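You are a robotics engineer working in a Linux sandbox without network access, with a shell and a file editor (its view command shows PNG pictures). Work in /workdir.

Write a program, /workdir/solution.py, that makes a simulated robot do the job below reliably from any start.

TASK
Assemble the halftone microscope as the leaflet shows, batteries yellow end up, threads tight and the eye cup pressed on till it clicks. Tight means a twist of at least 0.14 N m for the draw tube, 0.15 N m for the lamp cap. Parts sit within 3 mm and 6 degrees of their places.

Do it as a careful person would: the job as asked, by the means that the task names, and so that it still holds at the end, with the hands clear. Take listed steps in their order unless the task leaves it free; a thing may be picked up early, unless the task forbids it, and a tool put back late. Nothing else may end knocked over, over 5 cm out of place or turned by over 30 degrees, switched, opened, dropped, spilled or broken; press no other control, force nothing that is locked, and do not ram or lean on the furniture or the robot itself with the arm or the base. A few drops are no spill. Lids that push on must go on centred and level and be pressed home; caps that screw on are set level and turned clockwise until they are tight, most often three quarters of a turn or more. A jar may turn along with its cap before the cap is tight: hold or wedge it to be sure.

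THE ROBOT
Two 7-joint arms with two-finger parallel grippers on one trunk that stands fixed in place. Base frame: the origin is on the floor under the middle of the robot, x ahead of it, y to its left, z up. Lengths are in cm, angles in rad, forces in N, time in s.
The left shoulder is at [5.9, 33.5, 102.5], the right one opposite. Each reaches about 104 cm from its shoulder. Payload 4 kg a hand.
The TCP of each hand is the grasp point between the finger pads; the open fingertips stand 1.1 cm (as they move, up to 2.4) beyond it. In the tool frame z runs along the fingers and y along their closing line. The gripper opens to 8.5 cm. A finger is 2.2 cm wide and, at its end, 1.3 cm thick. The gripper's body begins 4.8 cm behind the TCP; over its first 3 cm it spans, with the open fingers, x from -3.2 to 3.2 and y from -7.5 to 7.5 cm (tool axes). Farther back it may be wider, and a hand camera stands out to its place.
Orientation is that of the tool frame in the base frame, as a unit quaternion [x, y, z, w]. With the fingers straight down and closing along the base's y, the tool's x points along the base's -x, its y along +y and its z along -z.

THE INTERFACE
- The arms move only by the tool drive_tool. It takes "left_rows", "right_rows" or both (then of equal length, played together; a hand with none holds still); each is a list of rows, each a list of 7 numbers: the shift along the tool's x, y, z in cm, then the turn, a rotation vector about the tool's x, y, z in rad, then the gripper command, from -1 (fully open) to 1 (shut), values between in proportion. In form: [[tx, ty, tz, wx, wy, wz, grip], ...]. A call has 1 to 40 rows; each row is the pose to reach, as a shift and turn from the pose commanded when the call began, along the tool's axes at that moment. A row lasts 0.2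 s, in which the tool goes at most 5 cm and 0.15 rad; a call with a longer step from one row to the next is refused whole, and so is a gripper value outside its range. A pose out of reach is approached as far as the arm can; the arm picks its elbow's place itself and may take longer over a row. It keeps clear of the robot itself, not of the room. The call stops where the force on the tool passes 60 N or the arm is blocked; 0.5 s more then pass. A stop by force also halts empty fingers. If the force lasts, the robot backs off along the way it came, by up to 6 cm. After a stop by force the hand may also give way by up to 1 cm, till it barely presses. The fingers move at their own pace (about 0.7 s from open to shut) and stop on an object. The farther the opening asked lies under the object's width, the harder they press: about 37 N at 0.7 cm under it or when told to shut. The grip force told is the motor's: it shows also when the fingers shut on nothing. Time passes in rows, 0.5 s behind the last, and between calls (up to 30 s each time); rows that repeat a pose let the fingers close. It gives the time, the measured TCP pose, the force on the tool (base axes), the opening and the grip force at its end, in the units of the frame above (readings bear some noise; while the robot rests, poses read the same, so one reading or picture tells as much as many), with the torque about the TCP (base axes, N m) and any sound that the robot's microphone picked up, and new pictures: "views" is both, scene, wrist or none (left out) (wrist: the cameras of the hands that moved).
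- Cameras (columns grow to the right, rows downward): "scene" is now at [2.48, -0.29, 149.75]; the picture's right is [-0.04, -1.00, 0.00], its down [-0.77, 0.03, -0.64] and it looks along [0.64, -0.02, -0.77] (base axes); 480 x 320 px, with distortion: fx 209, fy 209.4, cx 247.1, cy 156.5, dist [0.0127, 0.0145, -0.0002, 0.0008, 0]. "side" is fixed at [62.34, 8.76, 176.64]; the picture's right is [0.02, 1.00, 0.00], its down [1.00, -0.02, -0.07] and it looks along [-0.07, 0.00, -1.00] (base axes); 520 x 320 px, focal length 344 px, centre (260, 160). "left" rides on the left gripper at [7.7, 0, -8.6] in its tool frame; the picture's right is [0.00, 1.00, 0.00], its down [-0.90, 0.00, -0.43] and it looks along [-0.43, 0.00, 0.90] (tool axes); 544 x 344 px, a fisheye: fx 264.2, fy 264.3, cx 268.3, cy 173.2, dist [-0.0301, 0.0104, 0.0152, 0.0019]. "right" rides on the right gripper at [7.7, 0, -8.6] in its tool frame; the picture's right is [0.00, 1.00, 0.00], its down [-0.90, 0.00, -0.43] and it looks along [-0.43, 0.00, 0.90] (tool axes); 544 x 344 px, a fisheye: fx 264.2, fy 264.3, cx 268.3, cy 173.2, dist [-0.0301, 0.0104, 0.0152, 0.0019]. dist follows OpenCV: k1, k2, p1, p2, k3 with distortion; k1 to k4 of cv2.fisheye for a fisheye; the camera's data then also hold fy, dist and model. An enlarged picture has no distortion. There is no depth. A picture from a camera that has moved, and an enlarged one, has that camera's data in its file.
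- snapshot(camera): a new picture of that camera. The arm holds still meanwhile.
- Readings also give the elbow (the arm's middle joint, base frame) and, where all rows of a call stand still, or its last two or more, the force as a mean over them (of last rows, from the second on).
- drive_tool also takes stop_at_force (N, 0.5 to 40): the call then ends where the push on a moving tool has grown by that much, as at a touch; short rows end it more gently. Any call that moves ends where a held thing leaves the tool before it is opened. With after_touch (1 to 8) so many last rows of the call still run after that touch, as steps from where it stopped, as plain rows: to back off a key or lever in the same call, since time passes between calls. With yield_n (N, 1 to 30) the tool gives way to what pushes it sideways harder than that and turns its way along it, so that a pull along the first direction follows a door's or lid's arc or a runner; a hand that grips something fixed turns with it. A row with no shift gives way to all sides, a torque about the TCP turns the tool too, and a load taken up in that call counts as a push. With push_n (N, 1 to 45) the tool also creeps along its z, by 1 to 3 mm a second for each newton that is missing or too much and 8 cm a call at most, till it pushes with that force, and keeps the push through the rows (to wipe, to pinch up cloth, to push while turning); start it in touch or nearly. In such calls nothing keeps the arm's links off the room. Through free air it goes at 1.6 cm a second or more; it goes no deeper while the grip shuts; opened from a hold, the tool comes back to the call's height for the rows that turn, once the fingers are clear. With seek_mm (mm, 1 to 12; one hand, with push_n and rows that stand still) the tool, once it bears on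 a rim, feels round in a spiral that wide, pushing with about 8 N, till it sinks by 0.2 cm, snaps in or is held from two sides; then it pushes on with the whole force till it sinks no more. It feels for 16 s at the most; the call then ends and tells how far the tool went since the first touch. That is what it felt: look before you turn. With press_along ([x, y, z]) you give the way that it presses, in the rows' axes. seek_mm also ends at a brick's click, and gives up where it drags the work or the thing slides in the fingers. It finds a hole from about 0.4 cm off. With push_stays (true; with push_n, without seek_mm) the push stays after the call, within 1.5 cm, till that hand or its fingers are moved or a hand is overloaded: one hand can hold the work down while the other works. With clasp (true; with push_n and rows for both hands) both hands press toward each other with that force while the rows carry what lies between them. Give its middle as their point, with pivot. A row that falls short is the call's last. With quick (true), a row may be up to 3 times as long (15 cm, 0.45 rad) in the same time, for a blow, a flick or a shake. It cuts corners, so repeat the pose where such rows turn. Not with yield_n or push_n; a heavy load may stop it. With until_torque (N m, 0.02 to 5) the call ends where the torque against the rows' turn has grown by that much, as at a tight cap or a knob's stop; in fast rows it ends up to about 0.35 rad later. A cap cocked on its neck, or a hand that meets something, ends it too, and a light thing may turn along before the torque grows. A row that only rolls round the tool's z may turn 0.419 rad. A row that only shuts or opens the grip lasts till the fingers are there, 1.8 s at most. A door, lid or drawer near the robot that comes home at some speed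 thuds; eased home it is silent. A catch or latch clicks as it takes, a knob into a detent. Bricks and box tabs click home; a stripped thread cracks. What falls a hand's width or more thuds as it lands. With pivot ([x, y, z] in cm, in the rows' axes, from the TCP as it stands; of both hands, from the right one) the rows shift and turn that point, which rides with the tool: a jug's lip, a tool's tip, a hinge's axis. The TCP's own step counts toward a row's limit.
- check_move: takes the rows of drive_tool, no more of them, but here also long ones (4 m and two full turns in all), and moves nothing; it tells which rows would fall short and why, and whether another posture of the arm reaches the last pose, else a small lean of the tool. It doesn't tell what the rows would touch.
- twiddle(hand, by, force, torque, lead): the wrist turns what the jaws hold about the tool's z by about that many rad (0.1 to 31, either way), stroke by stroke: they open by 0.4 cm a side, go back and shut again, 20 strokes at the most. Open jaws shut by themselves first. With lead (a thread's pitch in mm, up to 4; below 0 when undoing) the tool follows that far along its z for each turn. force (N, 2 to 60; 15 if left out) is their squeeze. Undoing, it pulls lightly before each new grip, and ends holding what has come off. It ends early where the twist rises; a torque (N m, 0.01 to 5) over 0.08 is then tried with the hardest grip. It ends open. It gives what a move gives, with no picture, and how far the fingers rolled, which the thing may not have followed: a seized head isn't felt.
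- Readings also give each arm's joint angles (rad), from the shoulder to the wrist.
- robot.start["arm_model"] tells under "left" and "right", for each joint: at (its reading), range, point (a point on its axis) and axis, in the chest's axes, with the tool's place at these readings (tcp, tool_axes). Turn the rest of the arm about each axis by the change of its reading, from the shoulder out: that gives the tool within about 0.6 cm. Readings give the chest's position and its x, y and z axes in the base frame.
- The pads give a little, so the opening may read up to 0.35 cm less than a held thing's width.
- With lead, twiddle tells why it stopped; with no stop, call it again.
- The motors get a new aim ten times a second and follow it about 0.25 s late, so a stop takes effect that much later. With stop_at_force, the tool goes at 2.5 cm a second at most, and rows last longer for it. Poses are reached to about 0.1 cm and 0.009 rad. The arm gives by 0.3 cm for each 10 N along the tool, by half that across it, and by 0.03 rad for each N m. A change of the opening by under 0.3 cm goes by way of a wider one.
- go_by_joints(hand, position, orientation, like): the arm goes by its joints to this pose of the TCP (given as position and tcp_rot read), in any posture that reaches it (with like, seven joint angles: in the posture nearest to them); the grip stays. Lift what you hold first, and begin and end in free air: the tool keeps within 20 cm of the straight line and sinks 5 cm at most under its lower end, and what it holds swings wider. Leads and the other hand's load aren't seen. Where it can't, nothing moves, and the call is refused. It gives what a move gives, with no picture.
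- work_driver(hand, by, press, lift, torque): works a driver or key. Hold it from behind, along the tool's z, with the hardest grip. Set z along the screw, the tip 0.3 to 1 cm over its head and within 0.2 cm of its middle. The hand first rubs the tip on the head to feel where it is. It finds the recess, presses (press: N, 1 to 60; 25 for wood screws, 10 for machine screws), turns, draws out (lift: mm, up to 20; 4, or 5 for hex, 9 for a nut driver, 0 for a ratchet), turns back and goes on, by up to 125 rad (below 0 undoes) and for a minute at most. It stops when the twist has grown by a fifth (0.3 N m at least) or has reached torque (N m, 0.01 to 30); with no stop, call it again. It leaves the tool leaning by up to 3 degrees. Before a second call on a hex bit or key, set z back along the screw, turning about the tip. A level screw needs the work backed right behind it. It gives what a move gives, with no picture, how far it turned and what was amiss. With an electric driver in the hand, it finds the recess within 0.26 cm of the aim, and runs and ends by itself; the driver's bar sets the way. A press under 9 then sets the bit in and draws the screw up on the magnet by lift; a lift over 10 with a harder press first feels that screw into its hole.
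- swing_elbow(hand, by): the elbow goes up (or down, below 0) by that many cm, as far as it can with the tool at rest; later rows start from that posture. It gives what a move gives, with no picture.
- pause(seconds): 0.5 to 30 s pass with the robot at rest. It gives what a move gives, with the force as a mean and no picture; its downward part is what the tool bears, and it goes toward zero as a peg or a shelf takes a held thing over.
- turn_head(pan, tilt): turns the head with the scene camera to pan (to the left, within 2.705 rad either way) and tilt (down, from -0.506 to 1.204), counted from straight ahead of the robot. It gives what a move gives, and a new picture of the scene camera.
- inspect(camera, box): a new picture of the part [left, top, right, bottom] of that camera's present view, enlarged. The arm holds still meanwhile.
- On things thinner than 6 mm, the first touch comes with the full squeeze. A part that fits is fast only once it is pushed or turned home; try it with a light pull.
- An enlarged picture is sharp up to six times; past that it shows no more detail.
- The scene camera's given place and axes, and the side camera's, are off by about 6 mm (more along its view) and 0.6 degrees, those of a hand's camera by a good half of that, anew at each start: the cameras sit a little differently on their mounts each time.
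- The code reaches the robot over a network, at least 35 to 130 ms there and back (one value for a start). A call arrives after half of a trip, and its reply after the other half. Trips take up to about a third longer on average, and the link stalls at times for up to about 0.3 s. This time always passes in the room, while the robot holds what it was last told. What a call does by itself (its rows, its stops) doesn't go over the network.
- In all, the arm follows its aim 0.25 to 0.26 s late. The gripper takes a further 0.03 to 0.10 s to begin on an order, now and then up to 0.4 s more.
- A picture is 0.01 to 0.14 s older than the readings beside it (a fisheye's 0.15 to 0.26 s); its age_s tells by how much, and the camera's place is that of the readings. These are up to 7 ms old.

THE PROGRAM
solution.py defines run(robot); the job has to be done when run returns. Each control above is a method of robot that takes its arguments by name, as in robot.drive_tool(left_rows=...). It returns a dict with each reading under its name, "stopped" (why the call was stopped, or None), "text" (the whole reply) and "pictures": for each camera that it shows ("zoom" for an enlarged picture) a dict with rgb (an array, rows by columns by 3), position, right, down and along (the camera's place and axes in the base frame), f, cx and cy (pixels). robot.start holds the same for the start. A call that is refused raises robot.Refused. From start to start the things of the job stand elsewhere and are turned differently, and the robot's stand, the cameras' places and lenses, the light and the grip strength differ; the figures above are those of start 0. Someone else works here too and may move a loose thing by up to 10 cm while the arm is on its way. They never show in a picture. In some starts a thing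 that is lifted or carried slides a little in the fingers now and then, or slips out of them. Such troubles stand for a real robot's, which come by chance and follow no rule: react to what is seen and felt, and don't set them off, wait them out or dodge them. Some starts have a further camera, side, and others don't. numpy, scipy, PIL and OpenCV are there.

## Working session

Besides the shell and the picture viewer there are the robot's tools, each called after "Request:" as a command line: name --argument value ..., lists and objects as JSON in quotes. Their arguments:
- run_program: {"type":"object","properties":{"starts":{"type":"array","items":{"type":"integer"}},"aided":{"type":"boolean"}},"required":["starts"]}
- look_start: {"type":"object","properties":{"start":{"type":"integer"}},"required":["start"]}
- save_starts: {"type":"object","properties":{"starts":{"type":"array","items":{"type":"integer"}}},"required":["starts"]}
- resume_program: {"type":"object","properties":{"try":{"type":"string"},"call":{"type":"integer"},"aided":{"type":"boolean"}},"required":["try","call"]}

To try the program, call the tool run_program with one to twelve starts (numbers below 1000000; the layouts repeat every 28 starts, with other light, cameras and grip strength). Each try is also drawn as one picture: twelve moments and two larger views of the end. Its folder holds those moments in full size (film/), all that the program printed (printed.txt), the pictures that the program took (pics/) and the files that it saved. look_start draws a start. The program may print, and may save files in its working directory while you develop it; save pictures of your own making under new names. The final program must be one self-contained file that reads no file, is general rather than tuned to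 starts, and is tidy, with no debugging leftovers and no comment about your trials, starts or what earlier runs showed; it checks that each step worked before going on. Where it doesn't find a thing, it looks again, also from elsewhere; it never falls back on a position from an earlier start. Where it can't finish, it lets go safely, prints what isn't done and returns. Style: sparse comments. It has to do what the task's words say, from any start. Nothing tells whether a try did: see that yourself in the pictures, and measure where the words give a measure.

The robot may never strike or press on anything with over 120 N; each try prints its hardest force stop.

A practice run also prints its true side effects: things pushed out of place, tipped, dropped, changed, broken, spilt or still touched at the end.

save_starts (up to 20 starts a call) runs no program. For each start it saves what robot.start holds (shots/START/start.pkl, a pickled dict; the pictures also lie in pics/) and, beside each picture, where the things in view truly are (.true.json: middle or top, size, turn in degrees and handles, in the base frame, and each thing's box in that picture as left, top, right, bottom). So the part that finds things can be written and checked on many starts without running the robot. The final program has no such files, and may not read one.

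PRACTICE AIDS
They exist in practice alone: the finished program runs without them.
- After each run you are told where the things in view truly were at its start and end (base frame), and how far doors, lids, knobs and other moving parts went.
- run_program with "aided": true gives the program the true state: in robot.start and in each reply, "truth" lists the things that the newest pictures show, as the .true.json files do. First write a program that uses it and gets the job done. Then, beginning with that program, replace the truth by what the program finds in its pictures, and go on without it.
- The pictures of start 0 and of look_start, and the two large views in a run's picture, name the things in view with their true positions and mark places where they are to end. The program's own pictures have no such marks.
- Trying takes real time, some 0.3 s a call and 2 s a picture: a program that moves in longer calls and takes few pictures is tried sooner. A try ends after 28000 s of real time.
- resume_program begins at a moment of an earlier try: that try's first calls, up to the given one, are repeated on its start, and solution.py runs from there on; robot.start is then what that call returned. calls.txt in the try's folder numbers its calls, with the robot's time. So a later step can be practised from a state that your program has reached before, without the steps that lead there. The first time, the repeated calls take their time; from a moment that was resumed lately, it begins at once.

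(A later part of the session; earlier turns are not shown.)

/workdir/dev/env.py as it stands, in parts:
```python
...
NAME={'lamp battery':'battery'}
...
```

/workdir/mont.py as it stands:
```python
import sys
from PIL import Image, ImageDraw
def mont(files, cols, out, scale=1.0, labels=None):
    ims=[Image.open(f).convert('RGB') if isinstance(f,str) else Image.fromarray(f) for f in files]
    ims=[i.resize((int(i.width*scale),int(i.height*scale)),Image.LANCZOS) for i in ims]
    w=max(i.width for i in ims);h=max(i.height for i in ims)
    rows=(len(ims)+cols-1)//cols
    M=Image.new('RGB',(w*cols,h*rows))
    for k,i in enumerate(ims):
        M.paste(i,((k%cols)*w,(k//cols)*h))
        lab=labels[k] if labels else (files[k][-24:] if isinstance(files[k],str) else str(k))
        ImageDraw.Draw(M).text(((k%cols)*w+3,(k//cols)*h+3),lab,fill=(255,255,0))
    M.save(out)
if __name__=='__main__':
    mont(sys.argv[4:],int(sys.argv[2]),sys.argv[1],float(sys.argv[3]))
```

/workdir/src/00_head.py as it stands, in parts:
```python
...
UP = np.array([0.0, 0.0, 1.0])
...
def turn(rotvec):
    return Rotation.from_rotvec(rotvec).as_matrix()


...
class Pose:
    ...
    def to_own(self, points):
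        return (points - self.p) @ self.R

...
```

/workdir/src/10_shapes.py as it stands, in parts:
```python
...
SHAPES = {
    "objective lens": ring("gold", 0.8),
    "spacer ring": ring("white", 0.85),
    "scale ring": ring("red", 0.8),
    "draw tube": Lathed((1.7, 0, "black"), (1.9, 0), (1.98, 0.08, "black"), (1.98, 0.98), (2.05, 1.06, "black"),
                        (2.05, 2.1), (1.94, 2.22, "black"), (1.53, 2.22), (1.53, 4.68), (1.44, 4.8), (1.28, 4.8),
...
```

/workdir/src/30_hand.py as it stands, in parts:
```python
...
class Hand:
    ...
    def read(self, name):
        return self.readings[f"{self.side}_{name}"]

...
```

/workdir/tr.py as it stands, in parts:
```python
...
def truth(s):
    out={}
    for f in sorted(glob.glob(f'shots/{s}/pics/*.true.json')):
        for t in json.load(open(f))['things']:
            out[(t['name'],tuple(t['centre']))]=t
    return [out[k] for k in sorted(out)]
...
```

```bash
cd /workdir && cat src/30_hand.py dev/env.py dev/dbg.py dev/c1.py
```

```text
# ---------------------------------------------------------------- hands

DOWN = np.diag([-1.0, 1.0, -1.0])
FULL_OPENING = 8.5
EASY_POSTURE = [-0.3, 0.4, -0.8, 1.45, 0.3, 1.45, 2.2]
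CLEAR_SIGHT = 0.2
ARM, FOREARM, WRIST = 42.08, 31.43, 30.95
FISHEYE_F, FISHEYE_CENTRE = 264.0, np.array([270.0, 172.0])


def tool_axes(yaw, lean=np.zeros(3)):
    """Fingers down and turned by yaw about the vertical, then leant by a level rotation vector."""
    return turn(lean) @ turn(yaw * UP) @ DOWN


def fingertip(opening):
    """How far the fingertips stand beyond the TCP."""
    return -3.27 + np.sqrt(5.7 ** 2 - (opening / 2 - 0.6) ** 2)


class Hand:
    def __init__(self, robot, side, readings):
        self.robot, self.side, self.readings = robot, side, readings
        self.sign = 1 if side == "left" else -1
        self.lens, self.offsets = Lens(), []
        self.grip = 1.0 if self.read("finger_force") > 5 else 1 - 2 * min(self.opening / FULL_OPENING, 1)
        joints = np.array(robot.start["arm_model"][side]["point"])
        self.shoulder = joints[1] + readings["chest position"]

    def read(self, name):
        return self.readings[f"{self.side}_{name}"]

    @property
    def pose(self):
        return Pose(np.array(self.read("position"), float), Rotation.from_quat(self.read("tcp_rot")).as_matrix())

    @property
    def opening(self):
        return self.read("width")

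    def call(self, control, **arguments):
        reply = getattr(self.robot, control)(**arguments)
        self.readings.update({key: value for key, value in reply.items() if key != "pictures"})
        return reply

    def bearing(self, point):
        return float(np.arctan2(point[1] - self.shoulder[1], point[0] - self.shoulder[0]))

    def yaw_and_lean(self, pose):
        """The yaw is given within the range that this wrist can turn through."""
        lean = swing(-UP, pose.axis)
        level = lean.T @ pose.R @ DOWN
        stop = self.bearing(pose.p) - self.sign * 0.45
        yaw = np.arctan2(level[1, 0], level[0, 0])
        return stop + self.sign * (self.sign * (yaw - stop) % (2 * np.pi)), rotvec(lean)

    def reaches(self, pose, spare=1.5):
        """A quick guess at whether the arm, with its elbow up, can take this pose."""
        line = pose.p - WRIST * pose.axis - self.shoulder
        span = np.linalg.norm(line)
        if not 28 < span < ARM + FOREARM - spare:
            return False
        bend = np.arccos((span ** 2 + FOREARM ** 2 - ARM ** 2) / (2 * span * FOREARM))
        forearm = turn(bend * unit(np.cross(UP, line))) @ line
        twist = self.sign * (self.yaw_and_lean(pose)[0] - self.bearing(pose.p))
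        return angle_between(forearm, pose.axis) < 1.95 and 0.25 < twist < 5.7

    def unwind(self, position):
        """Goes by the joints into the posture that the work is planned for."""
        axes = tool_axes(self.bearing(position) + self.sign * 0.5)
        self.call("go_by_joints", hand=self.side, position=[float(x) for x in position], like=EASY_POSTURE,
                  orientation=Rotation.from_matrix(axes).as_quat().tolist())

    def between(self, start, goal, stride, twist):
        (yaw0, lean0), (yaw1, lean1) = self.yaw_and_lean(start), self.yaw_and_lean(goal)
        rotation = abs(yaw1 - yaw0) + np.linalg.norm(lean1 - lean0)
        count = int(max(np.linalg.norm(goal.p - start.p) / stride, rotation / twist)) + 1
        return [Pose(start.p + s * (goal.p - start.p), tool_axes(yaw0 + s * (yaw1 - yaw0), lean0 + s * (lean1 - lean0)))
                for s in np.arange(1, count + 1) / count]

    def trace(self, goals, stride, twist):
        poses = [self.pose]
        for goal in goals:
            poses += self.between(poses[-1], goal, stride, twist)
        return poses[1:]

    def rows(self, poses):
        back = self.pose.inverse()
        return [[*map(float, step.p), *map(float, rotvec(step.R)), self.grip] for step in (back * p for p in poses)]

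    def drive(self, rows, **options):
        return self.call("drive_tool", **{f"{self.side}_rows": rows}, **options)

    def can_reach(self, *goals):
        rows = self.rows(self.trace(goals, 100, 0.8))
        try:
            return "every row is in reach" in self.robot.check_move(**{f"{self.side}_rows": rows})["text"]
        except self.robot.Refused:
            return False

    def move(self, *goals, stride=3.5, twist=0.13):
        """Goes through the poses in free air."""
        poses = self.trace(goals, stride, twist)
        while poses:
            count = next((k for k, pose in enumerate(poses[:40]) if np.linalg.norm(rotvec(self.pose.R.T @ pose.R)) > 2.8), 40)
            reply = self.drive(self.rows(poses[:count]))
            last, poses = poses[:count][-1], poses[count:]
            if reply["stopped"] or np.linalg.norm(self.pose.p - last.p) > 1.5:
                raise Trouble(f"the {self.side} hand did not get where it was sent: {reply['stopped']}")

    def shift(self, by, stride=1.0, **options):
        """A straight move from the commanded pose; tells whether it was stopped."""
        count = int(np.linalg.norm(by) / stride) + 1
        step = self.pose.R.T @ by / count
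        return self.drive([[*map(float, k * step), 0, 0, 0, self.grip] for k in range(1, count + 1)], **options)["stopped"]

    def settle(self, goal, tolerance=0.04):
        """Works off the arm's small level error. The arm only answers to a step of some size, so each one has a hop."""
        for _ in range(6):
            pose = self.pose
            if np.hypot(*(goal.p - pose.p)[:2]) < tolerance and np.linalg.norm(rotvec(pose.R.T @ goal.R)) < 0.008:
                return
            self.drive(self.rows([goal.shifted(0.3 * UP), goal]))

    def set_opening(self, opening):
        self.grip = float(1 - 2 * np.clip(opening / FULL_OPENING, 0, 1))
        self.drive([[0, 0, 0, 0, 0, 0, self.grip]])

    def picture(self, point, span):
        """An enlarged view of a ball of that radius round the point."""
        local = (self.pose * CAMERA).to_own(point)
        off_axis = np.arctan2(np.hypot(*local[:2]), local[2])
        middle = FISHEYE_CENTRE + FISHEYE_F * off_axis * unit(local[:2] + 1e-9)
        half = max(45.0, FISHEYE_F * np.arctan(span / np.linalg.norm(local)))
        box = np.clip(np.r_[middle - half, middle + half], 0, [544, 344, 544, 344])
        reply = self.robot.inspect(camera=self.side, box=[int(b) for b in box])
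        view = View(reply["pictures"]["zoom"], self.lens)
        self.offsets.append((view.told * CAMERA.inverse()).p - self.pose.p)
        self.lens.offset = np.mean(self.offsets, axis=0)
        return view


def looking_at(point, yaw, pitch, distance):
    """The tool pose whose camera sees the point clear of the fingers, at that pitch from straight down."""
    axes = tool_axes(yaw, (pitch - CLEAR_SIGHT) * heading(yaw - np.pi / 2))
    sight = np.array([-np.sin(CLEAR_SIGHT), 0, np.cos(CLEAR_SIGHT)])
    return Pose(point - axes @ (distance * sight + CAMERA.p), axes)


import glob,pickle,sys,time
sys.path[:0]=['/workdir']
from mont import mont
for _f in sorted(glob.glob('/workdir/src/*.py')): exec(compile(open(_f).read(),_f,'exec'))
np.set_printoptions(precision=3, suppress=True, linewidth=160)
def draw(v,things,zoom=1,gamma=0.7,step=0.08,crop=None):
    im=(255*(v.rgb/255.)**gamma).astype(np.uint8)
    im=cv2.resize(im,None,fx=zoom,fy=zoom,interpolation=cv2.INTER_CUBIC)
    for sh,po in things:
        _,px,_=v.outline(sh,po,step)
        for u in px[v.inside(px)]:
            q=np.rint((u+0.5)*zoom-0.5).astype(int); im[q[1],q[0]]=(0,255,0) 
    if crop:
        c=np.rint(v.project(things[0][1].p)*zoom).astype(int); im=np.pad(im,((crop,crop),(crop,crop),(0,0)))
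        c=np.clip(c,0,np.array(im.shape[1::-1])-2*crop); im=im[c[1]:c[1]+2*crop,c[0]:c[0]+2*crop]
    return np.ascontiguousarray(im)
def fit_outline(sets,shape,iters=5,reach=0.08):
    """sets: (view, pose); prints where each corner's circle is found"""
    for j,(r,z) in enumerate(shape.outline):
        if r==0: continue
        x=np.array([r,z])
        for it in range(iters):
            A=[];B=[];W=[]
            for v,po in sets:
                out=heading(np.linspace(0,6.283,120,endpoint=False)); keep=shape.seen(r*out+z*UP,po.to_own(v.camera.p)); out=out[keep]
                if not len(out): continue
                P=x[0]*out+x[1]*UP; pr=lambda Q:v.project(po.to_base(Q)); px=pr(P)
                n=unit(pr(P+1e-3*np.cross(UP,out))-px)[:,::-1]*[1,-1]; sc=v.scale(po.p)
                f,c=v.nearest_edges(px,n,reach*sc*(1 if it<2 else 0.6))
                A.append(np.c_[((pr(P+1e-3*out)-px)*n).sum(1),((pr(P+1e-3*UP)-px)*n).sum(1)]*1e3/sc);B.append(f/sc);W.append(c)
            if not A: break
            A=np.concatenate(A);B=np.concatenate(B);W=np.concatenate(W); w=W/(1+(B/0.025)**2)
            x=x+np.linalg.solve(A.T@(A*w[:,None])+0.5*np.eye(2),A.T@(w*B))
        else: print('  %.3f %.3f -> %.3f %.3f  n %d met %.2f'%(r,z+shape.height/2,x[0],x[1]+shape.height/2,len(W),(W*np.exp(-(B/0.02)**2)).mean()))
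import json
def loadv(path,lens):
    d=json.load(open(path.replace('.png','.json'))); d['rgb']=cv2.imread(path)[...,::-1].copy(); return View(d,lens)
def bundle(views,things,free_f=False,rounds=6):
    """poses, mount and every corner free"""
    lens=views[0].lens; n=len(things); f0=[v.f for v in views]
    outl=[sh.outline.copy() for sh,_ in things]; sizes=[o.size for o in outl]
    x=np.r_[lens.mount.p,rotvec(lens.mount.R),0,np.concatenate([p.p for _,p in things]),np.concatenate([o.ravel() for o in outl])]; x0=x.copy()
    def un(x):
        lens.mount=Pose(x[:3],turn(x[3:6]))
        for v,f in zip(views,f0): v.f=f*(1+x[6])
        return x[7:7+3*n].reshape(n,3),[o.reshape(-1,2) for o in np.split(x[7+3*n:],np.cumsum(sizes)[:-1])]
    out0=heading(np.linspace(0,6.283,60,endpoint=False))
    for it in range(rounds):
        P,O=un(x); obs=[]
        for v in views:
            for k,(sh,_) in enumerate(things):
                J=[];U=[]
                for j,(r,z) in enumerate(sh.outline):
                    o=out0[sh.seen(r*out0+z*UP,v.camera.p-P[k])]
                    if r>0: J+=[j]*len(o); U.append(o)
                J=np.array(J);U=np.concatenate(U); X=P[k]+O[k][J,:1]*U+O[k][J,1:]*UP; px=v.project(X); sc=v.scale(P[k])
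                nn=unit(v.project(X+1e-3*np.cross(UP,U))-px)[:,::-1]*[1,-1]
                f,c=v.nearest_edges(px,nn,max(2,0.05*sc)); obs.append((v,k,J,U,px+f[:,None]*nn,nn,np.sqrt(c)))
        def res(x):
            P,O=un(x)
            return np.r_[np.concatenate([((v.project(P[k]+O[k][J,:1]*U+O[k][J,1:]*UP)-u)*nn).sum(1)*w for v,k,J,U,u,nn,w in obs]),(x-x0)[7+3*n:]/0.05,x[6]*(10 if free_f else 1e6),x[:3]/0.3]
        x=least_squares(res,x,loss='cauchy',f_scale=0.7,x_scale='jac',max_nfev=12).x; r=res(x)
    P,O=un(x); print('mount',x[:3],x[3:6]*1000,'f',x[6],'med',np.median(abs(r[r!=0]))); print(P)
    return P,O
DATA={int(p.split('start')[1].split('/')[0]):p for p in glob.glob('/workdir/runs/01[78]_start*/data.pkl')}
NAME={'lamp battery':'battery'}
def load(s):
    d=pickle.load(open(DATA[s],'rb')); lens={k:Lens() for k in ('left','right')}; V=[]
    for e in d['D']:
        v=View(e['pic'],lens[e['side']]); v.tag,v.side,v.P,v.tcp=e['tag'],e['side'],e['P'],Pose(e['p'],e['R']); V.append(v)
    for k in lens: lens[k].offset=np.mean([(v.told*CAMERA.inverse()).p-v.tcp.p for v in V if v.side==k],axis=0)
    T=[]
    for t in d['T']:
        t=dict(t); t['name']=NAME.get(t['name'],t['name']); t['centre']=np.array(t['centre'])
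        if not any(u['name']==t['name'] and np.linalg.norm(u['centre']-t['centre'])<1 for u in T): T.append(t)
    return V,T,lens
def sheet(ims,cols,out,w=None):
    h=max(i.shape[0] for i in ims); W=max(i.shape[1] for i in ims)
    ims=[np.pad(i if i.ndim==3 else np.dstack([i]*3),((0,h-i.shape[0]),(0,W-i.shape[1]),(0,0))) for i in ims]
    ims+=[np.zeros_like(ims[0])]*(-len(ims)%cols)
    im=np.vstack([np.hstack(ims[k:k+cols]) for k in range(0,len(ims),cols)])
    if w: im=cv2.resize(im,None,fx=w/im.shape[1],fy=w/im.shape[1],interpolation=cv2.INTER_AREA)
    cv2.imwrite(out,im[...,::-1])
def loadc(s):
    """calibrated views, and the things with their fitted poses"""
    V,T,L=load(s); r=pickle.load(open('/workdir/dev/fits2.pkl','rb'))[s]
    L['right'].mount=Pose(*r['mount']); L['left'].mount=Pose(*r['lmount'])
    for t in r['things']:
        t['pose']=Pose(t['p'],t['R']); t['views']=[v for v in V if v.tag.endswith(t['name']) and np.linalg.norm(v.P-t['true'])<0.5]
    return V,T,L,r
import pickle, time
np.set_printoptions(precision=3, suppress=True, linewidth=170)
def st(h,tag=''):
    r=h.readings; yaw,lean=h.yaw_and_lean(h.pose)
    ex=[l for l in r['text'].split('\n') if not l.startswith(('left_','right_','time_s','chest','head','left joints','right joints'))]
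    print(tag,'t',r['time_s'],h.pose.p,'yaw %.3f'%yaw,lean[:2],'F',h.read('ft_force'),'T',h.read('torque'),'w',h.opening,h.read('finger_force'),ex or '')
def tru(r,name): return [t for t in r['truth'] if name in t['name']]
SHOTS=[]
def keep(tag,views,things):
    for v in views:
        im=(255*(v.rgb/255.)**0.7).astype(np.uint8)
        for sh,po in things:
            _,px,_=v.outline(sh,po,0.08)
            q=np.rint(px[v.inside(px)]).astype(int); im[q[:,1],q[:,0]]=(0,255,0)
        SHOTS.append(tag); cv2.imwrite('fit_%02d_%s.jpg'%(len(SHOTS),tag.replace(' ','_')),im[...,::-1])
_call=Hand.call
def _logged(self,control,**a):
    r=_call(self,control,**a)
    ex=[l for l in r['text'].split('\n') if not l.startswith(('left_','right_','time_s','chest','head','left joints','right joints'))]
    if ex: print('   !',r['time_s'],self.side,control,[e[:230] for e in ex],r.get(self.side+'_joint angles') if 'reach' in r['text'] else '')
    return r
Hand.call=_logged
def run(robot):
    t0=time.time()
    rd=dict(robot.start); H={s:Hand(robot,s,rd) for s in ('left','right')}
    T={}; D=[]
    def note(r):
        for t in r.get('truth',[]): T[(t['name'],tuple(t['centre']))]=t
    note(robot.start)
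    _insp=robot.inspect
    last={}
    def pic(h,tag,P,span):
        h.shift(np.zeros(3))
        local=(h.pose*CAMERA).to_own(P); off=np.arctan2(np.hypot(*local[:2]),local[2]); m=FISHEYE_CENTRE+FISHEYE_F*off*unit(local[:2]+1e-9)
        half=np.maximum(45,FISHEYE_F*np.arctan(np.array(span)/np.linalg.norm(local)))
        box=np.clip(np.r_[m-half,m+half],0,[544,344,544,344])
        r=robot.inspect(camera=h.side,box=[int(b) for b in box]); note(r)
        D.append(dict(tag=tag,side=h.side,p=h.pose.p,R=h.pose.R,P=P,pic=r['pictures']['zoom']))
    park={s:Pose(np.array([38,52.*h.sign,104]),tool_axes(h.bearing([38,52*h.sign])+0.5*h.sign)) for s,h in H.items()}
    for s in sorted(H,key=lambda s:-abs(H[s].pose.p[1])): H[s].unwind(park[s].p)
    print('unwound',rd['left_joint angles'],rd['right_joint angles'],time.time()-t0)
    for s,ys in (('right',(-46,-25,-4)),('left',(48,29,10))):
        h=H[s]
        for x,y,pitch in [(55,y,0.25) for y in ys]+[(77,y,0.5) for y in ys[::-1]]:
            P=np.array([x,y,75.]); g=looking_at(P,h.bearing(P)+0.35*h.sign,pitch,38)

            h.move(g); pic(h,'survey',P,(20,15))
        h.move(park[s])
    print('survey',time.time()-t0,rd['time_s'])
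    names=['objective lens','spacer ring','scale ring','draw tube','eyepiece','eye cup','lamp battery','lamp cap','microscope stand']
    for s in ('right','left'):
        h=H[s]
        for t in sorted(list(T.values()),key=lambda t:t['centre'][1]*h.sign):
            c=np.array(t['centre'])
            if t['name'] not in names or (s=='left')!=(c[1]>0): continue
            if t['name']=='microscope stand':
                P=c+[0,0,2.7]; views=((0.35,0.8,24),(0.35,0.25,16),(1.8,0.5,22),(3.1,0.4,24),(1.0,0.3,30),(4.6,0.5,20)); span=6.5
            else:
                P=c; views=((0.35,0.55,26),(1.5,0.55,26)); span=5
            for yaw,pitch,dist in views:
                for k in range(8):
                    g=looking_at(P,h.bearing(P)+h.sign*(yaw-(yaw-0.35)*k/8),pitch+0.03*k,dist)
                    if h.reaches(g): break
                else: print('no view',t['name'],c); continue
                if g.p[2]<89.5: g=looking_at(P,h.bearing(P)+h.sign*(yaw-(yaw-0.35)*k/8),pitch+0.03*k,dist+(89.5-g.p[2])*1.3)
                try: h.move(g)
                except Trouble as e: print(e,t['name'],g.p,h.pose.p); continue
                pic(h,t['name'],P,(span,span))
        h.move(park[s])
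    print('all',time.time()-t0,rd['time_s'])
    pickle.dump(dict(D=D,T=list(T.values())),open('data.pkl','wb'))
```

```bash
cd /workdir && cat dev/x1.py dev/x1lib.py dev/x2.py dev/x3.py dev/a1.py dev/a4.py; cat mont.py tr.py; ls shots shots/0 shots/0/pics
```

```text
def calib_true(h,T):
    s=T['microscope stand'][0]; c=np.array(s['centre']); d=heading(np.radians(s['yaw']))
    things=[(BARREL,Pose(np.r_[(c-2.8*d)[:2],78.3])),(LAMP_TUBE,Pose(np.r_[(c+4.2*d)[:2],80.3]))]
    P=np.r_[(c+0.7*d)[:2],82.5]; vs=[]
    for yaw,pitch,dist in ((0,0.8,25),(0,0.45,24),(-1.5,0.45,24),(-2.8,0.4,24)):
        h.move(looking_at(P,h.bearing(P)-0.2+yaw,pitch,dist)); h.shift(np.zeros(3)); vs.append(h.picture(P,6.5))
    px=[]
    for v in vs:
        for sh,po in things:
            e=Evidence(v,po.p,8,14); sc=e.scores(sh,po); m=e.side//2; sc=sc[m-12:m+13,m-12:m+13]
            k=np.unravel_index(sc.argmax(),sc.shape); px.append(v.project(po.p)+(np.array(k[::-1])-12)/e.zoom)
    def f(x):
        h.lens.mount=Pose(x[:3],turn(x[3:6]))
        return np.r_[np.concatenate([(v.project(po.p+x[6:9])-px[2*i+j])/2 for i,v in enumerate(vs) for j,(sh,po) in enumerate(things)]),x[:3]/0.3,x[3:6]/0.006,x[6:]/0.3]
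    x=least_squares(f,np.zeros(9),loss='soft_l1').x; print(x,f(x))
    po,q=refine(vs,[(sh,p.shifted(x[6:9])) for sh,p in things],LEVEL,learn_mount=True)
    print('stand',po[0].p,po[1].p,np.linalg.norm((po[0].p-po[1].p)[:2]),q,h.lens.mount.p,rotvec(h.lens.mount.R))
    keep('stand',vs,[(BARREL,po[0]),(LAMP_TUBE,po[1])])
    return po
def locate_true(h,name,c):
    sh=SHAPES[name]; vs=[]; c=np.array(c)
    for yaw in (0,-1.0):
        h.move(looking_at(c,h.bearing(c)-0.2+yaw,0.6,29)); h.shift(np.zeros(3)); vs.append(h.picture(c,4))
    t=time.time()
    hits=search(vs,sh,c,1.0,directions(0.17,(0,0.7)),np.arange(73.7,75.2,0.15))
    po,q=refine(vs,[(sh,hits[0][1])]); print(name,'score',hits[0][0],po[0].p,po[0].axis,q,'true',c,time.time()-t)
    keep(name,vs,[(sh,po[0])])
    return po[0]
HOLD={'objective lens':0.7,'spacer ring':0.7,'scale ring':0.7,'draw tube':2.0,'eyepiece':1.8,'eye cup':0.8,'battery':1.8,'lamp cap':1.05}
def take(h,name,po,yaw=-0.3):
    sh=SHAPES[name]; w=3.08 if name=='draw tube' else 2*sh.radius
    R=tool_axes(h.bearing(po.p)+yaw,rotvec(swing(UP,po.axis)))
    g=Pose(po.p+po.axis*(sh.height/2-HOLD[name]+fingertip(w)),R)
    h.grip=1-2*(w+1.5)/8.5
    h.move(Pose(np.r_[g.p[:2]+4*po.axis[:2],85],R),g.shifted(4*po.axis)); h.move(g,stride=1); h.settle(g,0.1)
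    h.set_opening(0); st(h,'shut')
    held=h.pose.inverse()*po
    h.shift(3*UP); h.move(Pose(np.r_[h.pose.p[:2]-[0,0],85],h.pose.R),Pose(np.r_[h.pose.p[:2]-[4,0],95],h.pose.R))
    return held
def in_hand(h,name,held):
    sh=SHAPES[name]; v=h.picture((h.pose*held).p,3.2)
    po,q=refine([v],[(sh,v.tool*held)]); new=v.tool.inverse()*po[0]
    print('held',name,held.p,held.axis,'->',new.p,new.axis,q); keep('held '+name,[v],[(sh,po[0])])
    return new
def above(held,target,yaw):
    R=tool_axes(yaw); R=swing(R@held.axis,UP)@R
    return Pose(target-R@held.p,R)
def run(robot):
    rd=dict(robot.start); L=Hand(robot,'left',rd); h=Hand(robot,'right',rd)
    T={}
    for t in robot.start['truth']: T.setdefault(t['name'],[]).append(t)
    h.lens.table_colour=np.zeros(3)
    L.unwind(np.array([42,45,106.])); h.unwind(np.array([48,-30,106.])); print(rd['left_joint angles'],rd['right_joint angles'])
    bar,lamp=calib_true(h,T); top=bar.p+3.3*UP
    for name in ('objective lens','spacer ring','scale ring','draw tube'):
        sh=SHAPES[name]
        po=locate_true(h,name,T[name][0]['centre']); held=take(h,name,po)
        d=lamp.p-bar.p; yaw=-((-np.arctan2(d[1],d[0])-0.3)%np.pi+0.3)
        if name=='draw tube': yaw=h.bearing(top)-0.1
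        h.move(above(held,top+(sh.height/2+8)*UP,yaw)); h.shift(np.zeros(3))
        held=in_hand(h,name,held)
        g=above(held,top+(sh.height/2+0.4)*UP,yaw); h.move(g,stride=1.5); h.settle(g); print('err',h.pose.p-g.p)
        if name=='draw tube': break
        for k in range(3):
            s=h.shift(-0.33*UP,0.15,stop_at_force=3); st(h,'down'); print('   bottom',(h.pose*held).p-sh.height/2*UP-top)
            if s: break
        h.set_opening(3.6); st(h,'open'); h.shift(8*UP,3)
        h.picture(top,3); print(tru(robot.snapshot(camera='right'),name))
    s=h.shift(-1.5*UP,0.15,stop_at_force=4); st(h,'down'); print('   bottom',(h.pose*held).p-sh.height/2*UP-top)
    print('STATE',repr(h.lens.mount.p.tolist()),repr(rotvec(h.lens.mount.R).tolist()),h.lens.offset.tolist(),bar.p.tolist(),lamp.p.tolist(),held.p.tolist(),held.axis.tolist())
    pickle.dump(dict(mount=(h.lens.mount.p,h.lens.mount.R),bar=bar.p,lamp=lamp.p,held=(held.p,held.R)),open('state.pkl','wb'))
def calib_true(h,T):
    s=T['microscope stand'][0]; c=np.array(s['centre']); d=heading(np.radians(s['yaw']))
    things=[(BARREL,Pose(np.r_[(c-2.8*d)[:2],78.3])),(LAMP_TUBE,Pose(np.r_[(c+4.2*d)[:2],80.3]))]
    P=np.r_[(c+0.7*d)[:2],82.5]; vs=[]
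    for yaw,pitch,dist in ((0,0.8,25),(0,0.45,24),(-1.5,0.45,24),(-2.8,0.4,24)):
        h.move(looking_at(P,h.bearing(P)-0.2+yaw,pitch,dist)); h.shift(np.zeros(3)); vs.append(h.picture(P,6.5))
    px=[]
    for v in vs:
        for sh,po in things:
            e=Evidence(v,po.p,8,14); sc=e.scores(sh,po); m=e.side//2; sc=sc[m-12:m+13,m-12:m+13]
            k=np.unravel_index(sc.argmax(),sc.shape); px.append(v.project(po.p)+(np.array(k[::-1])-12)/e.zoom)
    def f(x):
        h.lens.mount=Pose(x[:3],turn(x[3:6]))
        return np.r_[np.concatenate([(v.project(po.p+x[6:9])-px[2*i+j])/2 for i,v in enumerate(vs) for j,(sh,po) in enumerate(things)]),x[:3]/0.3,x[3:6]/0.006,x[6:]/0.3]
    x=least_squares(f,np.zeros(9),loss='soft_l1').x; print(x,f(x))
    po,q=refine(vs,[(sh,p.shifted(x[6:9])) for sh,p in things],LEVEL,learn_mount=True)
    print('stand',po[0].p,po[1].p,np.linalg.norm((po[0].p-po[1].p)[:2]),q,h.lens.mount.p,rotvec(h.lens.mount.R))
    keep('stand',vs,[(BARREL,po[0]),(LAMP_TUBE,po[1])])
    return po
def locate_true(h,name,c):
    sh=SHAPES[name]; vs=[]; c=np.array(c)
    for yaw in (0,-1.0):
        h.move(looking_at(c,h.bearing(c)-0.2+yaw,0.6,29)); h.shift(np.zeros(3)); vs.append(h.picture(c,4))
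    t=time.time()
    hits=search(vs,sh,c,1.0,directions(0.17,(0,0.7)),np.arange(73.7,75.2,0.15))
    po,q=refine(vs,[(sh,hits[0][1])]); print(name,'score',hits[0][0],po[0].p,po[0].axis,q,'true',c,time.time()-t)
    keep(name,vs,[(sh,po[0])])
    return po[0]
HOLD={'objective lens':0.7,'spacer ring':0.7,'scale ring':0.7,'draw tube':2.0,'eyepiece':1.8,'eye cup':0.8,'battery':1.8,'lamp cap':1.05}
def take(h,name,po,yaw=-0.3):
    sh=SHAPES[name]; w=3.08 if name=='draw tube' else 2*sh.radius
    R=tool_axes(h.bearing(po.p)+yaw,rotvec(swing(UP,po.axis)))
    g=Pose(po.p+po.axis*(sh.height/2-HOLD[name]+fingertip(w)),R)
    h.grip=1-2*(w+1.5)/8.5
    h.move(Pose(np.r_[g.p[:2]+4*po.axis[:2],85],R),g.shifted(4*po.axis)); h.move(g,stride=1); h.settle(g,0.1)
    h.set_opening(0); st(h,'shut')
    held=h.pose.inverse()*po
    h.shift(3*UP); h.move(Pose(np.r_[h.pose.p[:2]-[0,0],85],h.pose.R),Pose(np.r_[h.pose.p[:2]-[4,0],95],h.pose.R))
    return held
def in_hand(h,name,held):
    sh=SHAPES[name]; v=h.picture((h.pose*held).p,3.2)
    po,q=refine([v],[(sh,v.tool*held)]); new=v.tool.inverse()*po[0]
    print('held',name,held.p,held.axis,'->',new.p,new.axis,q); keep('held '+name,[v],[(sh,po[0])])
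    return new
def above(held,target,yaw):
    R=tool_axes(yaw); R=swing(R@held.axis,UP)@R
    return Pose(target-R@held.p,R)
def show(robot):
    r=robot.snapshot(camera='right'); print([(t['name'],t['centre'],t['yaw'],t['tilt']) for t in r['truth'] if 'draw' in t['name'] or 'stand' in t['name']])
def run(robot):
    rd=dict(robot.start); h=Hand(robot,'right',rd)
    st(h,'start')
    g=Pose(np.array([58.4,-43.745,86.0]),tool_axes(-2.4)); h.move(g,twist=0.14); h.settle(g); st(h,'back')
    h.set_opening(0); st(h,'shut')
    for k in range(8):
        r=h.drive([[0,0,0,0,0,0.02,1]]*3); st(h,'turn')
    show(robot)
    for k in range(10):
        r=h.drive([[0,0,0,0,0,0.02,1]]*3,push_n=20); st(h,'turn20')
    show(robot)
    for k in range(10):
        r=h.drive([[0,0,0,0,0,0.02,1]]*3,push_n=40); st(h,'turn40')
    show(robot)
def show(robot,*names):
    r=robot.snapshot(camera='right'); print('TRUE',[(t['name'],t['centre'],t['yaw'],t['tilt']) for t in r['truth'] if any(n in t['name'] for n in names)])
HOLD['battery']=1.0
def run(robot):
    rd=dict(robot.start); h=Hand(robot,'right',rd)
    h.lens.mount=Pose(np.array([0.177,0.039,-0.220]),turn([-0.00331,-0.00119,0.00217])); h.lens.table_colour=np.zeros(3)
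    bar=np.array([58.4,-43.745,78.3]); lamp=np.array([62.904,-38.386,80.3])
    h.shift(6*UP,3)
    for name,c,topz,depth in (('battery',[71.0,-24.6,76.5],85.6,3.6),('battery',[71.5,-6.4,76.5],85.6,3.6),('lamp cap',[47.2,-13.3,75.5],85.6,0.8)):
        sh=SHAPES[name]; top=np.r_[lamp[:2],topz]
        po=locate_true(h,name,c); held=take(h,name,po)
        yaw=-0.4
        h.move(above(held,top+(sh.height/2+6)*UP,yaw)); h.shift(np.zeros(3))
        new=in_hand(h,name,held); held.R=np.diag([1.,-1,-1]); held.p[1]=0
        g=above(held,top+(sh.height/2+0.4)*UP,yaw); h.move(g,stride=1.5); h.settle(g); print('err',h.pose.p-g.p)
        if name=='lamp cap': break
        for k in range(4):
            s=h.shift(-1.0*UP,0.2,stop_at_force=5); st(h,'down'); print('   bottom',(h.pose*held).p-sh.height/2*UP-top)
            if s: break
        show(robot,name)
        h.set_opening(2*sh.radius+1.5); st(h,'open'); h.shift(6*UP,3); show(robot,name)
        h.picture(top,3)
    s=h.shift(-1.4*UP,0.2,stop_at_force=4); st(h,'down'); print('   bottom',(h.pose*held).p-sh.height/2*UP-top); show(robot,name)
    for stroke in range(6):
        for k in range(3):
            r=h.drive([[0,0,0,0,0,0.2*j,1] for j in range(1,9)],push_n=5,until_torque=0.2); st(h,'turn')
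            if r['stopped']: break
        show(robot,name,'stand')
        if r['stopped']: break
        h.set_opening(4.2); st(h,'open')
        g=Pose(np.r_[lamp[:2],h.pose.p[2]],tool_axes(-0.4)); h.move(g,twist=0.14); h.settle(g); st(h,'back')
        h.set_opening(0); st(h,'shut')
exec(open('/workdir/dev/env.py').read())
import multiprocessing as mp
def one(s):
    cv2.setNumThreads(1)
    V,T,L=load(s); out=dict(things=[],s=s)
    for l in L.values(): l.table_colour=np.zeros(3)
    st=[t for t in T if t['name']=='microscope stand'][0]; c=st['centre']; d=heading(np.radians(st['yaw']))
    things=[(BARREL,Pose(np.r_[(c-2.8*d)[:2],78.3])),(LAMP_TUBE,Pose(np.r_[(c+4.2*d)[:2],80.3]))]
    vs=[v for v in V if v.tag=='microscope stand']; lens=L['right']; px=[]
    for v in vs:
        for sh,po in things:
            e=Evidence(v,po.p,8,14); sc=e.scores(sh,po); m=e.side//2; sc=sc[m-12:m+13,m-12:m+13]
            k=np.unravel_index(sc.argmax(),sc.shape); px.append(v.project(po.p)+(np.array(k[::-1])-12)/e.zoom)
    def f(x):
        lens.mount=Pose(x[:3],turn(x[3:6]))
        return np.r_[np.concatenate([(v.project(po.p+x[6:9])-px[2*i+j])/2 for i,v in enumerate(vs) for j,(sh,po) in enumerate(things)]),x[:3]/0.3,x[3:6]/0.006,x[6:]/0.3]
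    x=least_squares(f,np.zeros(9),loss='soft_l1').x; f(x)
    po,q=refine(vs,[(sh,p.shifted(x[6:9])) for sh,p in things],LEVEL,learn_mount=True)
    print(s,len(vs),'stand',po[0].p-things[0][1].p,po[1].p-things[1][1].p,'%.3f'%np.linalg.norm((po[0].p-po[1].p)[:2]),q,lens.mount.p,1000*rotvec(lens.mount.R),flush=True)
    out['stand']=[(p.p,p.R) for p in po]; out['mount']=(lens.mount.p,lens.mount.R)
    for t in T:
        if t['name'] in SHAPES:
            vs=[v for v in V if v.tag.endswith(t['name']) and np.linalg.norm(v.P-t['centre'])<0.5]
            if len(vs)<2: print(s,'no views',t['name']); continue
            sh=SHAPES[t['name']]; tilt=np.radians(t['tilt'])
            hits=search(vs,sh,t['centre'],0.8,directions(0.2,(tilt,tilt)),t['centre'][2]-depth_below(sh,np.array([np.sin(tilt),0,np.cos(tilt)]))+np.arange(-0.6,0.7,0.15))
            po,q=refine(vs,[(sh,hits[0][1])])
            out['things'].append(dict(name=t['name'],p=po[0].p,R=po[0].R,true=t['centre'],tilt=tilt,side=vs[0].side,score=hits[0][0],met=q[0]))
    return out
if __name__=='__main__':
    with mp.Pool(2) as p: R=p.map(one,sorted(DATA))
    pickle.dump({r['s']:r for r in R},open('/workdir/dev/fits.pkl','wb'))
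    for n in SHAPES:
        for side in ('right','left'):
            A=[t for r in R for t in r['things'] if t['name']==n and t['side']==side]
            if A:
                E=np.array([t['p']-t['true'] for t in A]); print(n.ljust(15),side.ljust(5),len(A),E.mean(0),E.std(0),'tilt err %.3f'%max(abs(angle_between(t['R'][:,2],UP)-t['tilt']) for t in A),'score %.2f %.2f met %.2f %.2f'%(min(t['score'] for t in A),np.mean([t['score'] for t in A]),min(t['met'] for t in A),np.mean([t['met'] for t in A])))
exec(open('/workdir/dev/env.py').read())
R={}
def chroma(v,P):
    px=v.project(P); px=px[v.inside(px)]
    if not len(px): return np.zeros((0,3))
    l=sample(cv2.GaussianBlur(v.log,(0,0),1),px[None])[0]; return np.c_[l[:,0]-l[:,1],l[:,2]-l[:,1],l[:,1]]
for s in sorted(DATA):
    V,T,L,r=loadc(s)
    bd=[t for t in T if 'board' in t['name']][0]; B=Pose(np.r_[bd['centre'][:2],74.9],turn(UP*np.radians(bd['yaw'])))
    st=[t for t in T if 'stand' in t['name']][0]; S=Pose(np.r_[st['centre'][:2],75],turn(UP*np.radians(st['yaw'])))
    g=np.stack(np.meshgrid(np.arange(51,80,.5),np.arange(-45,45,.5),[74.]),-1).reshape(-1,3)
    g=g[(np.abs(B.to_own(g))[:,:2]>[17,12.5]).any(1)&(np.abs(S.to_own(g))[:,:2]>[10,8]).any(1)]
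    for t in r['things']: g=g[np.linalg.norm((g-t['p'])[:,:2],axis=1)>3.5]
    w=B.to_base(np.stack(np.meshgrid(np.arange(-14,14,.5),np.arange(-9,9,.5),[0.]),-1).reshape(-1,3))
    pl=S.to_base(np.stack(np.meshgrid(np.arange(-6,6,.5),[-3.5,-3,3,3.5],[0.]),-1).reshape(-1,3))
    for side in L:
        sv=[v for v in V if v.side==side and v.tag=='survey']
        ref=np.median(np.concatenate([chroma(v,g) for v in sv]),axis=0); R.setdefault('ref',[]).append(ref[None])
        for v in V:
            if v.side!=side: continue
            c=chroma(v,g)
            lv=np.median(c[:,2]) if len(c)>40 else np.nan
            def add(k,c):
                if len(c): R.setdefault(k,[]).append(np.c_[c[:,:2]-ref[:2],c[:,2]-lv,c[:,2]][::max(1,len(c)//60)])
            add('cloth',c); add('wood',chroma(v,w)); add('plate',chroma(v,pl))
            for t in r['things']:
                if v in t['views']:
                    for paint,P in SHAPES[t['name']].patches(t['pose'].to_own(v.camera.p),0.15).items(): add(paint+(' '+t['name'] if paint=='black' else ''),chroma(v,t['pose'].to_base(P)))
ref=np.concatenate(R.pop('ref')); print('ref',ref.min(0),ref.mean(0),ref.max(0))
for k,A in R.items():
    M=np.array([np.median(a,0) for a in A if len(a)>10]); A=np.concatenate(A)
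    print(k.ljust(16),*[np.nanpercentile(A[:,j],[5,25,50,75,95]).round(2) for j in range(4)])
    print('   per view    ',*[np.nanpercentile(M[:,j],[2,50,98]).round(2) for j in range(4)])
pickle.dump(R,open('/workdir/dev/colours.pkl','wb'))
import sys
from PIL import Image, ImageDraw
def mont(files, cols, out, scale=1.0, labels=None):
    ims=[Image.open(f).convert('RGB') if isinstance(f,str) else Image.fromarray(f) for f in files]
    ims=[i.resize((int(i.width*scale),int(i.height*scale)),Image.LANCZOS) for i in ims]
    w=max(i.width for i in ims);h=max(i.height for i in ims)
    rows=(len(ims)+cols-1)//cols
    M=Image.new('RGB',(w*cols,h*rows))
    for k,i in enumerate(ims):
        M.paste(i,((k%cols)*w,(k//cols)*h))
        lab=labels[k] if labels else (files[k][-24:] if isinstance(files[k],str) else str(k))
        ImageDraw.Draw(M).text(((k%cols)*w+3,(k//cols)*h+3),lab,fill=(255,255,0))
    M.save(out)
if __name__=='__main__':
    mont(sys.argv[4:],int(sys.argv[2]),sys.argv[1],float(sys.argv[3]))
import json,glob,pickle,sys
import numpy as np
def truth(s):
    out={}
    for f in sorted(glob.glob(f'shots/{s}/pics/*.true.json')):
        for t in json.load(open(f))['things']:
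            out[(t['name'],tuple(t['centre']))]=t
    return [out[k] for k in sorted(out)]
if __name__=='__main__':
  for s in list(range(20))+[28,29]:
    st=pickle.load(open(f'shots/{s}/start.pkl','rb'))
    print('---',s,list(st['pictures']),st['left_position'],st['right_position'],st['chest position'],st['head pan, tilt'])
    for t in truth(s):
        print('  ',t['name'][:22].ljust(22),t['centre'],t['size'],t['yaw'],t['tilt'],t['foot_top_z'])
shots:
0
1
10
11
12
13
14
15
16
17
18
19
2
28
29
3
30
4
5
56
57
6
7
8
9

shots/0:
pics
start.pkl

shots/0/pics:
000_left.json
000_left.png
000_left.true.json
000_right.json
000_right.png
000_right.true.json
000_scene.json
000_scene.png
000_scene.true.json
000_side.json
000_side.png
000_side.true.json
```

View /workdir/start0/pics/000_scene.png

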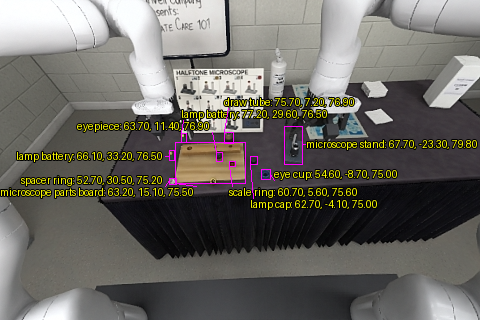

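```bash
cd /workdir && cat > dev/a5.py <<'E'
exec(open('/workdir/dev/env.py').read())
from tr import truth
for s in range(20):
    T=truth(s)
    bd=[t for t in T if 'board' in t['name']][0]; B=Pose(np.r_[bd['centre'][:2],74.9],turn(UP*np.radians(bd['yaw'])))
    st=[t for t in T if 'stand' in t['name']][0]
    print(s,'board',bd['centre'][:2],bd['yaw'],'stand',st['centre'][:2],st['yaw'])
    print('    ',' '.join('%s(%.0f,%.0f,z%.1f,t%d|%.1f,%.1f)'%(t['name'].replace('lamp ','')[:5],*t['centre'],t['tilt'],*B.to_own(np.array(t['centre']))[:2]) for t in T if NAME.get(t['name'],t['name']) in SHAPES))
print(set(t['name'] for s in range(20) for t in truth(s)))
E
python3 dev/a5.py
```

```text
0 board [63.2, 15.1] -89.0 stand [67.7, -23.3] -13.0
     draw (76,7,z76.9,t16|8.1,12.4) eye c(55,-9,z75.0,t0|23.6,-9.0) eyepi(64,11,z76.9,t0|3.7,0.4) batte(66,33,z76.5,t0|-18.0,3.2) batte(77,30,z76.5,t0|-14.3,14.3) cap(63,-4,z75.0,t0|19.2,-0.8) objec(52,13,z75.2,t35|1.6,-11.3) scale(61,6,z75.6,t0|9.5,-2.7) space(53,30,z75.2,t32|-15.6,-10.2)
1 board [62.2, 18.3] -92.0 stand [58.0, -15.2] 92.0
     draw (55,6,z77.3,t0|12.6,-7.2) eye c(66,37,z75.0,t0|-19.0,3.1) eyepi(80,17,z76.0,t0|1.1,17.8) batte(63,20,z77.4,t0|-1.2,0.8) batte(70,-9,z76.5,t0|26.9,8.7) cap(77,6,z75.0,t0|11.8,15.0) objec(73,10,z75.2,t38|8.1,11.3) scale(78,23,z74.7,t0|-5.2,15.7) space(53,14,z75.6,t0|4.6,-8.6)
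2 board [57.4, 15.0] -93.0 stand [57.7, -14.3] 79.0
     draw (70,8,z76.8,t16|6.6,12.5) eye c(68,-19,z75.0,t0|33.2,12.0) eyepi(55,21,z76.9,t0|-5.8,-2.3) batte(52,2,z77.4,t0|13.5,-4.6) batte(74,25,z76.5,t0|-10.8,16.1) cap(59,-26,z75.0,t0|40.9,3.5) objec(68,-9,z74.7,t0|23.2,11.8) scale(48,30,z75.6,t0|-14.9,-10.1) space(61,-4,z74.7,t0|18.3,5.0)
3 board [69.0, 14.0] -90.0 stand [69.2, -24.3] -81.0
     draw (58,34,z76.4,t0|-19.7,-10.5) eye c(65,-2,z75.5,t18|16.4,-4.2) eyepi(82,12,z76.0,t0|2.2,12.8) batte(64,28,z77.4,t0|-14.3,-5.2) batte(69,24,z77.4,t0|-10.2,-0.4) cap(72,39,z75.0,t0|-24.6,2.5) objec(71,13,z75.6,t0|1.4,2.2) scale(59,-3,z74.7,t0|17.3,-10.3) space(68,-13,z74.7,t0|27.1,-0.9)
4 board [59.0, -1.0] -90.0 stand [60.2, -41.6] 50.0
     draw (77,-31,z76.4,t0|29.9,17.8) eye c(48,4,z75.6,t23|-5.1,-11.4) eyepi(63,-18,z76.0,t0|17.2,3.7) batte(71,-25,z76.5,t0|23.6,12.0) batte(72,-6,z76.5,t0|5.4,12.5) cap(47,-13,z75.5,t22|12.3,-11.9) objec(49,-18,z74.7,t0|17.4,-10.2) scale(55,7,z75.6,t0|-7.8,-4.4) space(58,-23,z74.7,t0|21.9,-1.4)Traceback (most recent call last):
  File "/workdir/dev/a5.py", line 5, in <module>
    bd=[t for t in T if 'board' in t['name']][0]; B=Pose(np.r_[bd['centre'][:2],74.9],turn(UP*np.radians(bd['yaw'])))
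       ~~~~~~~~~~~~~~~~~~~~~~~~~~~~~~~~~~~~~~^^^
IndexError: list index out of range
```

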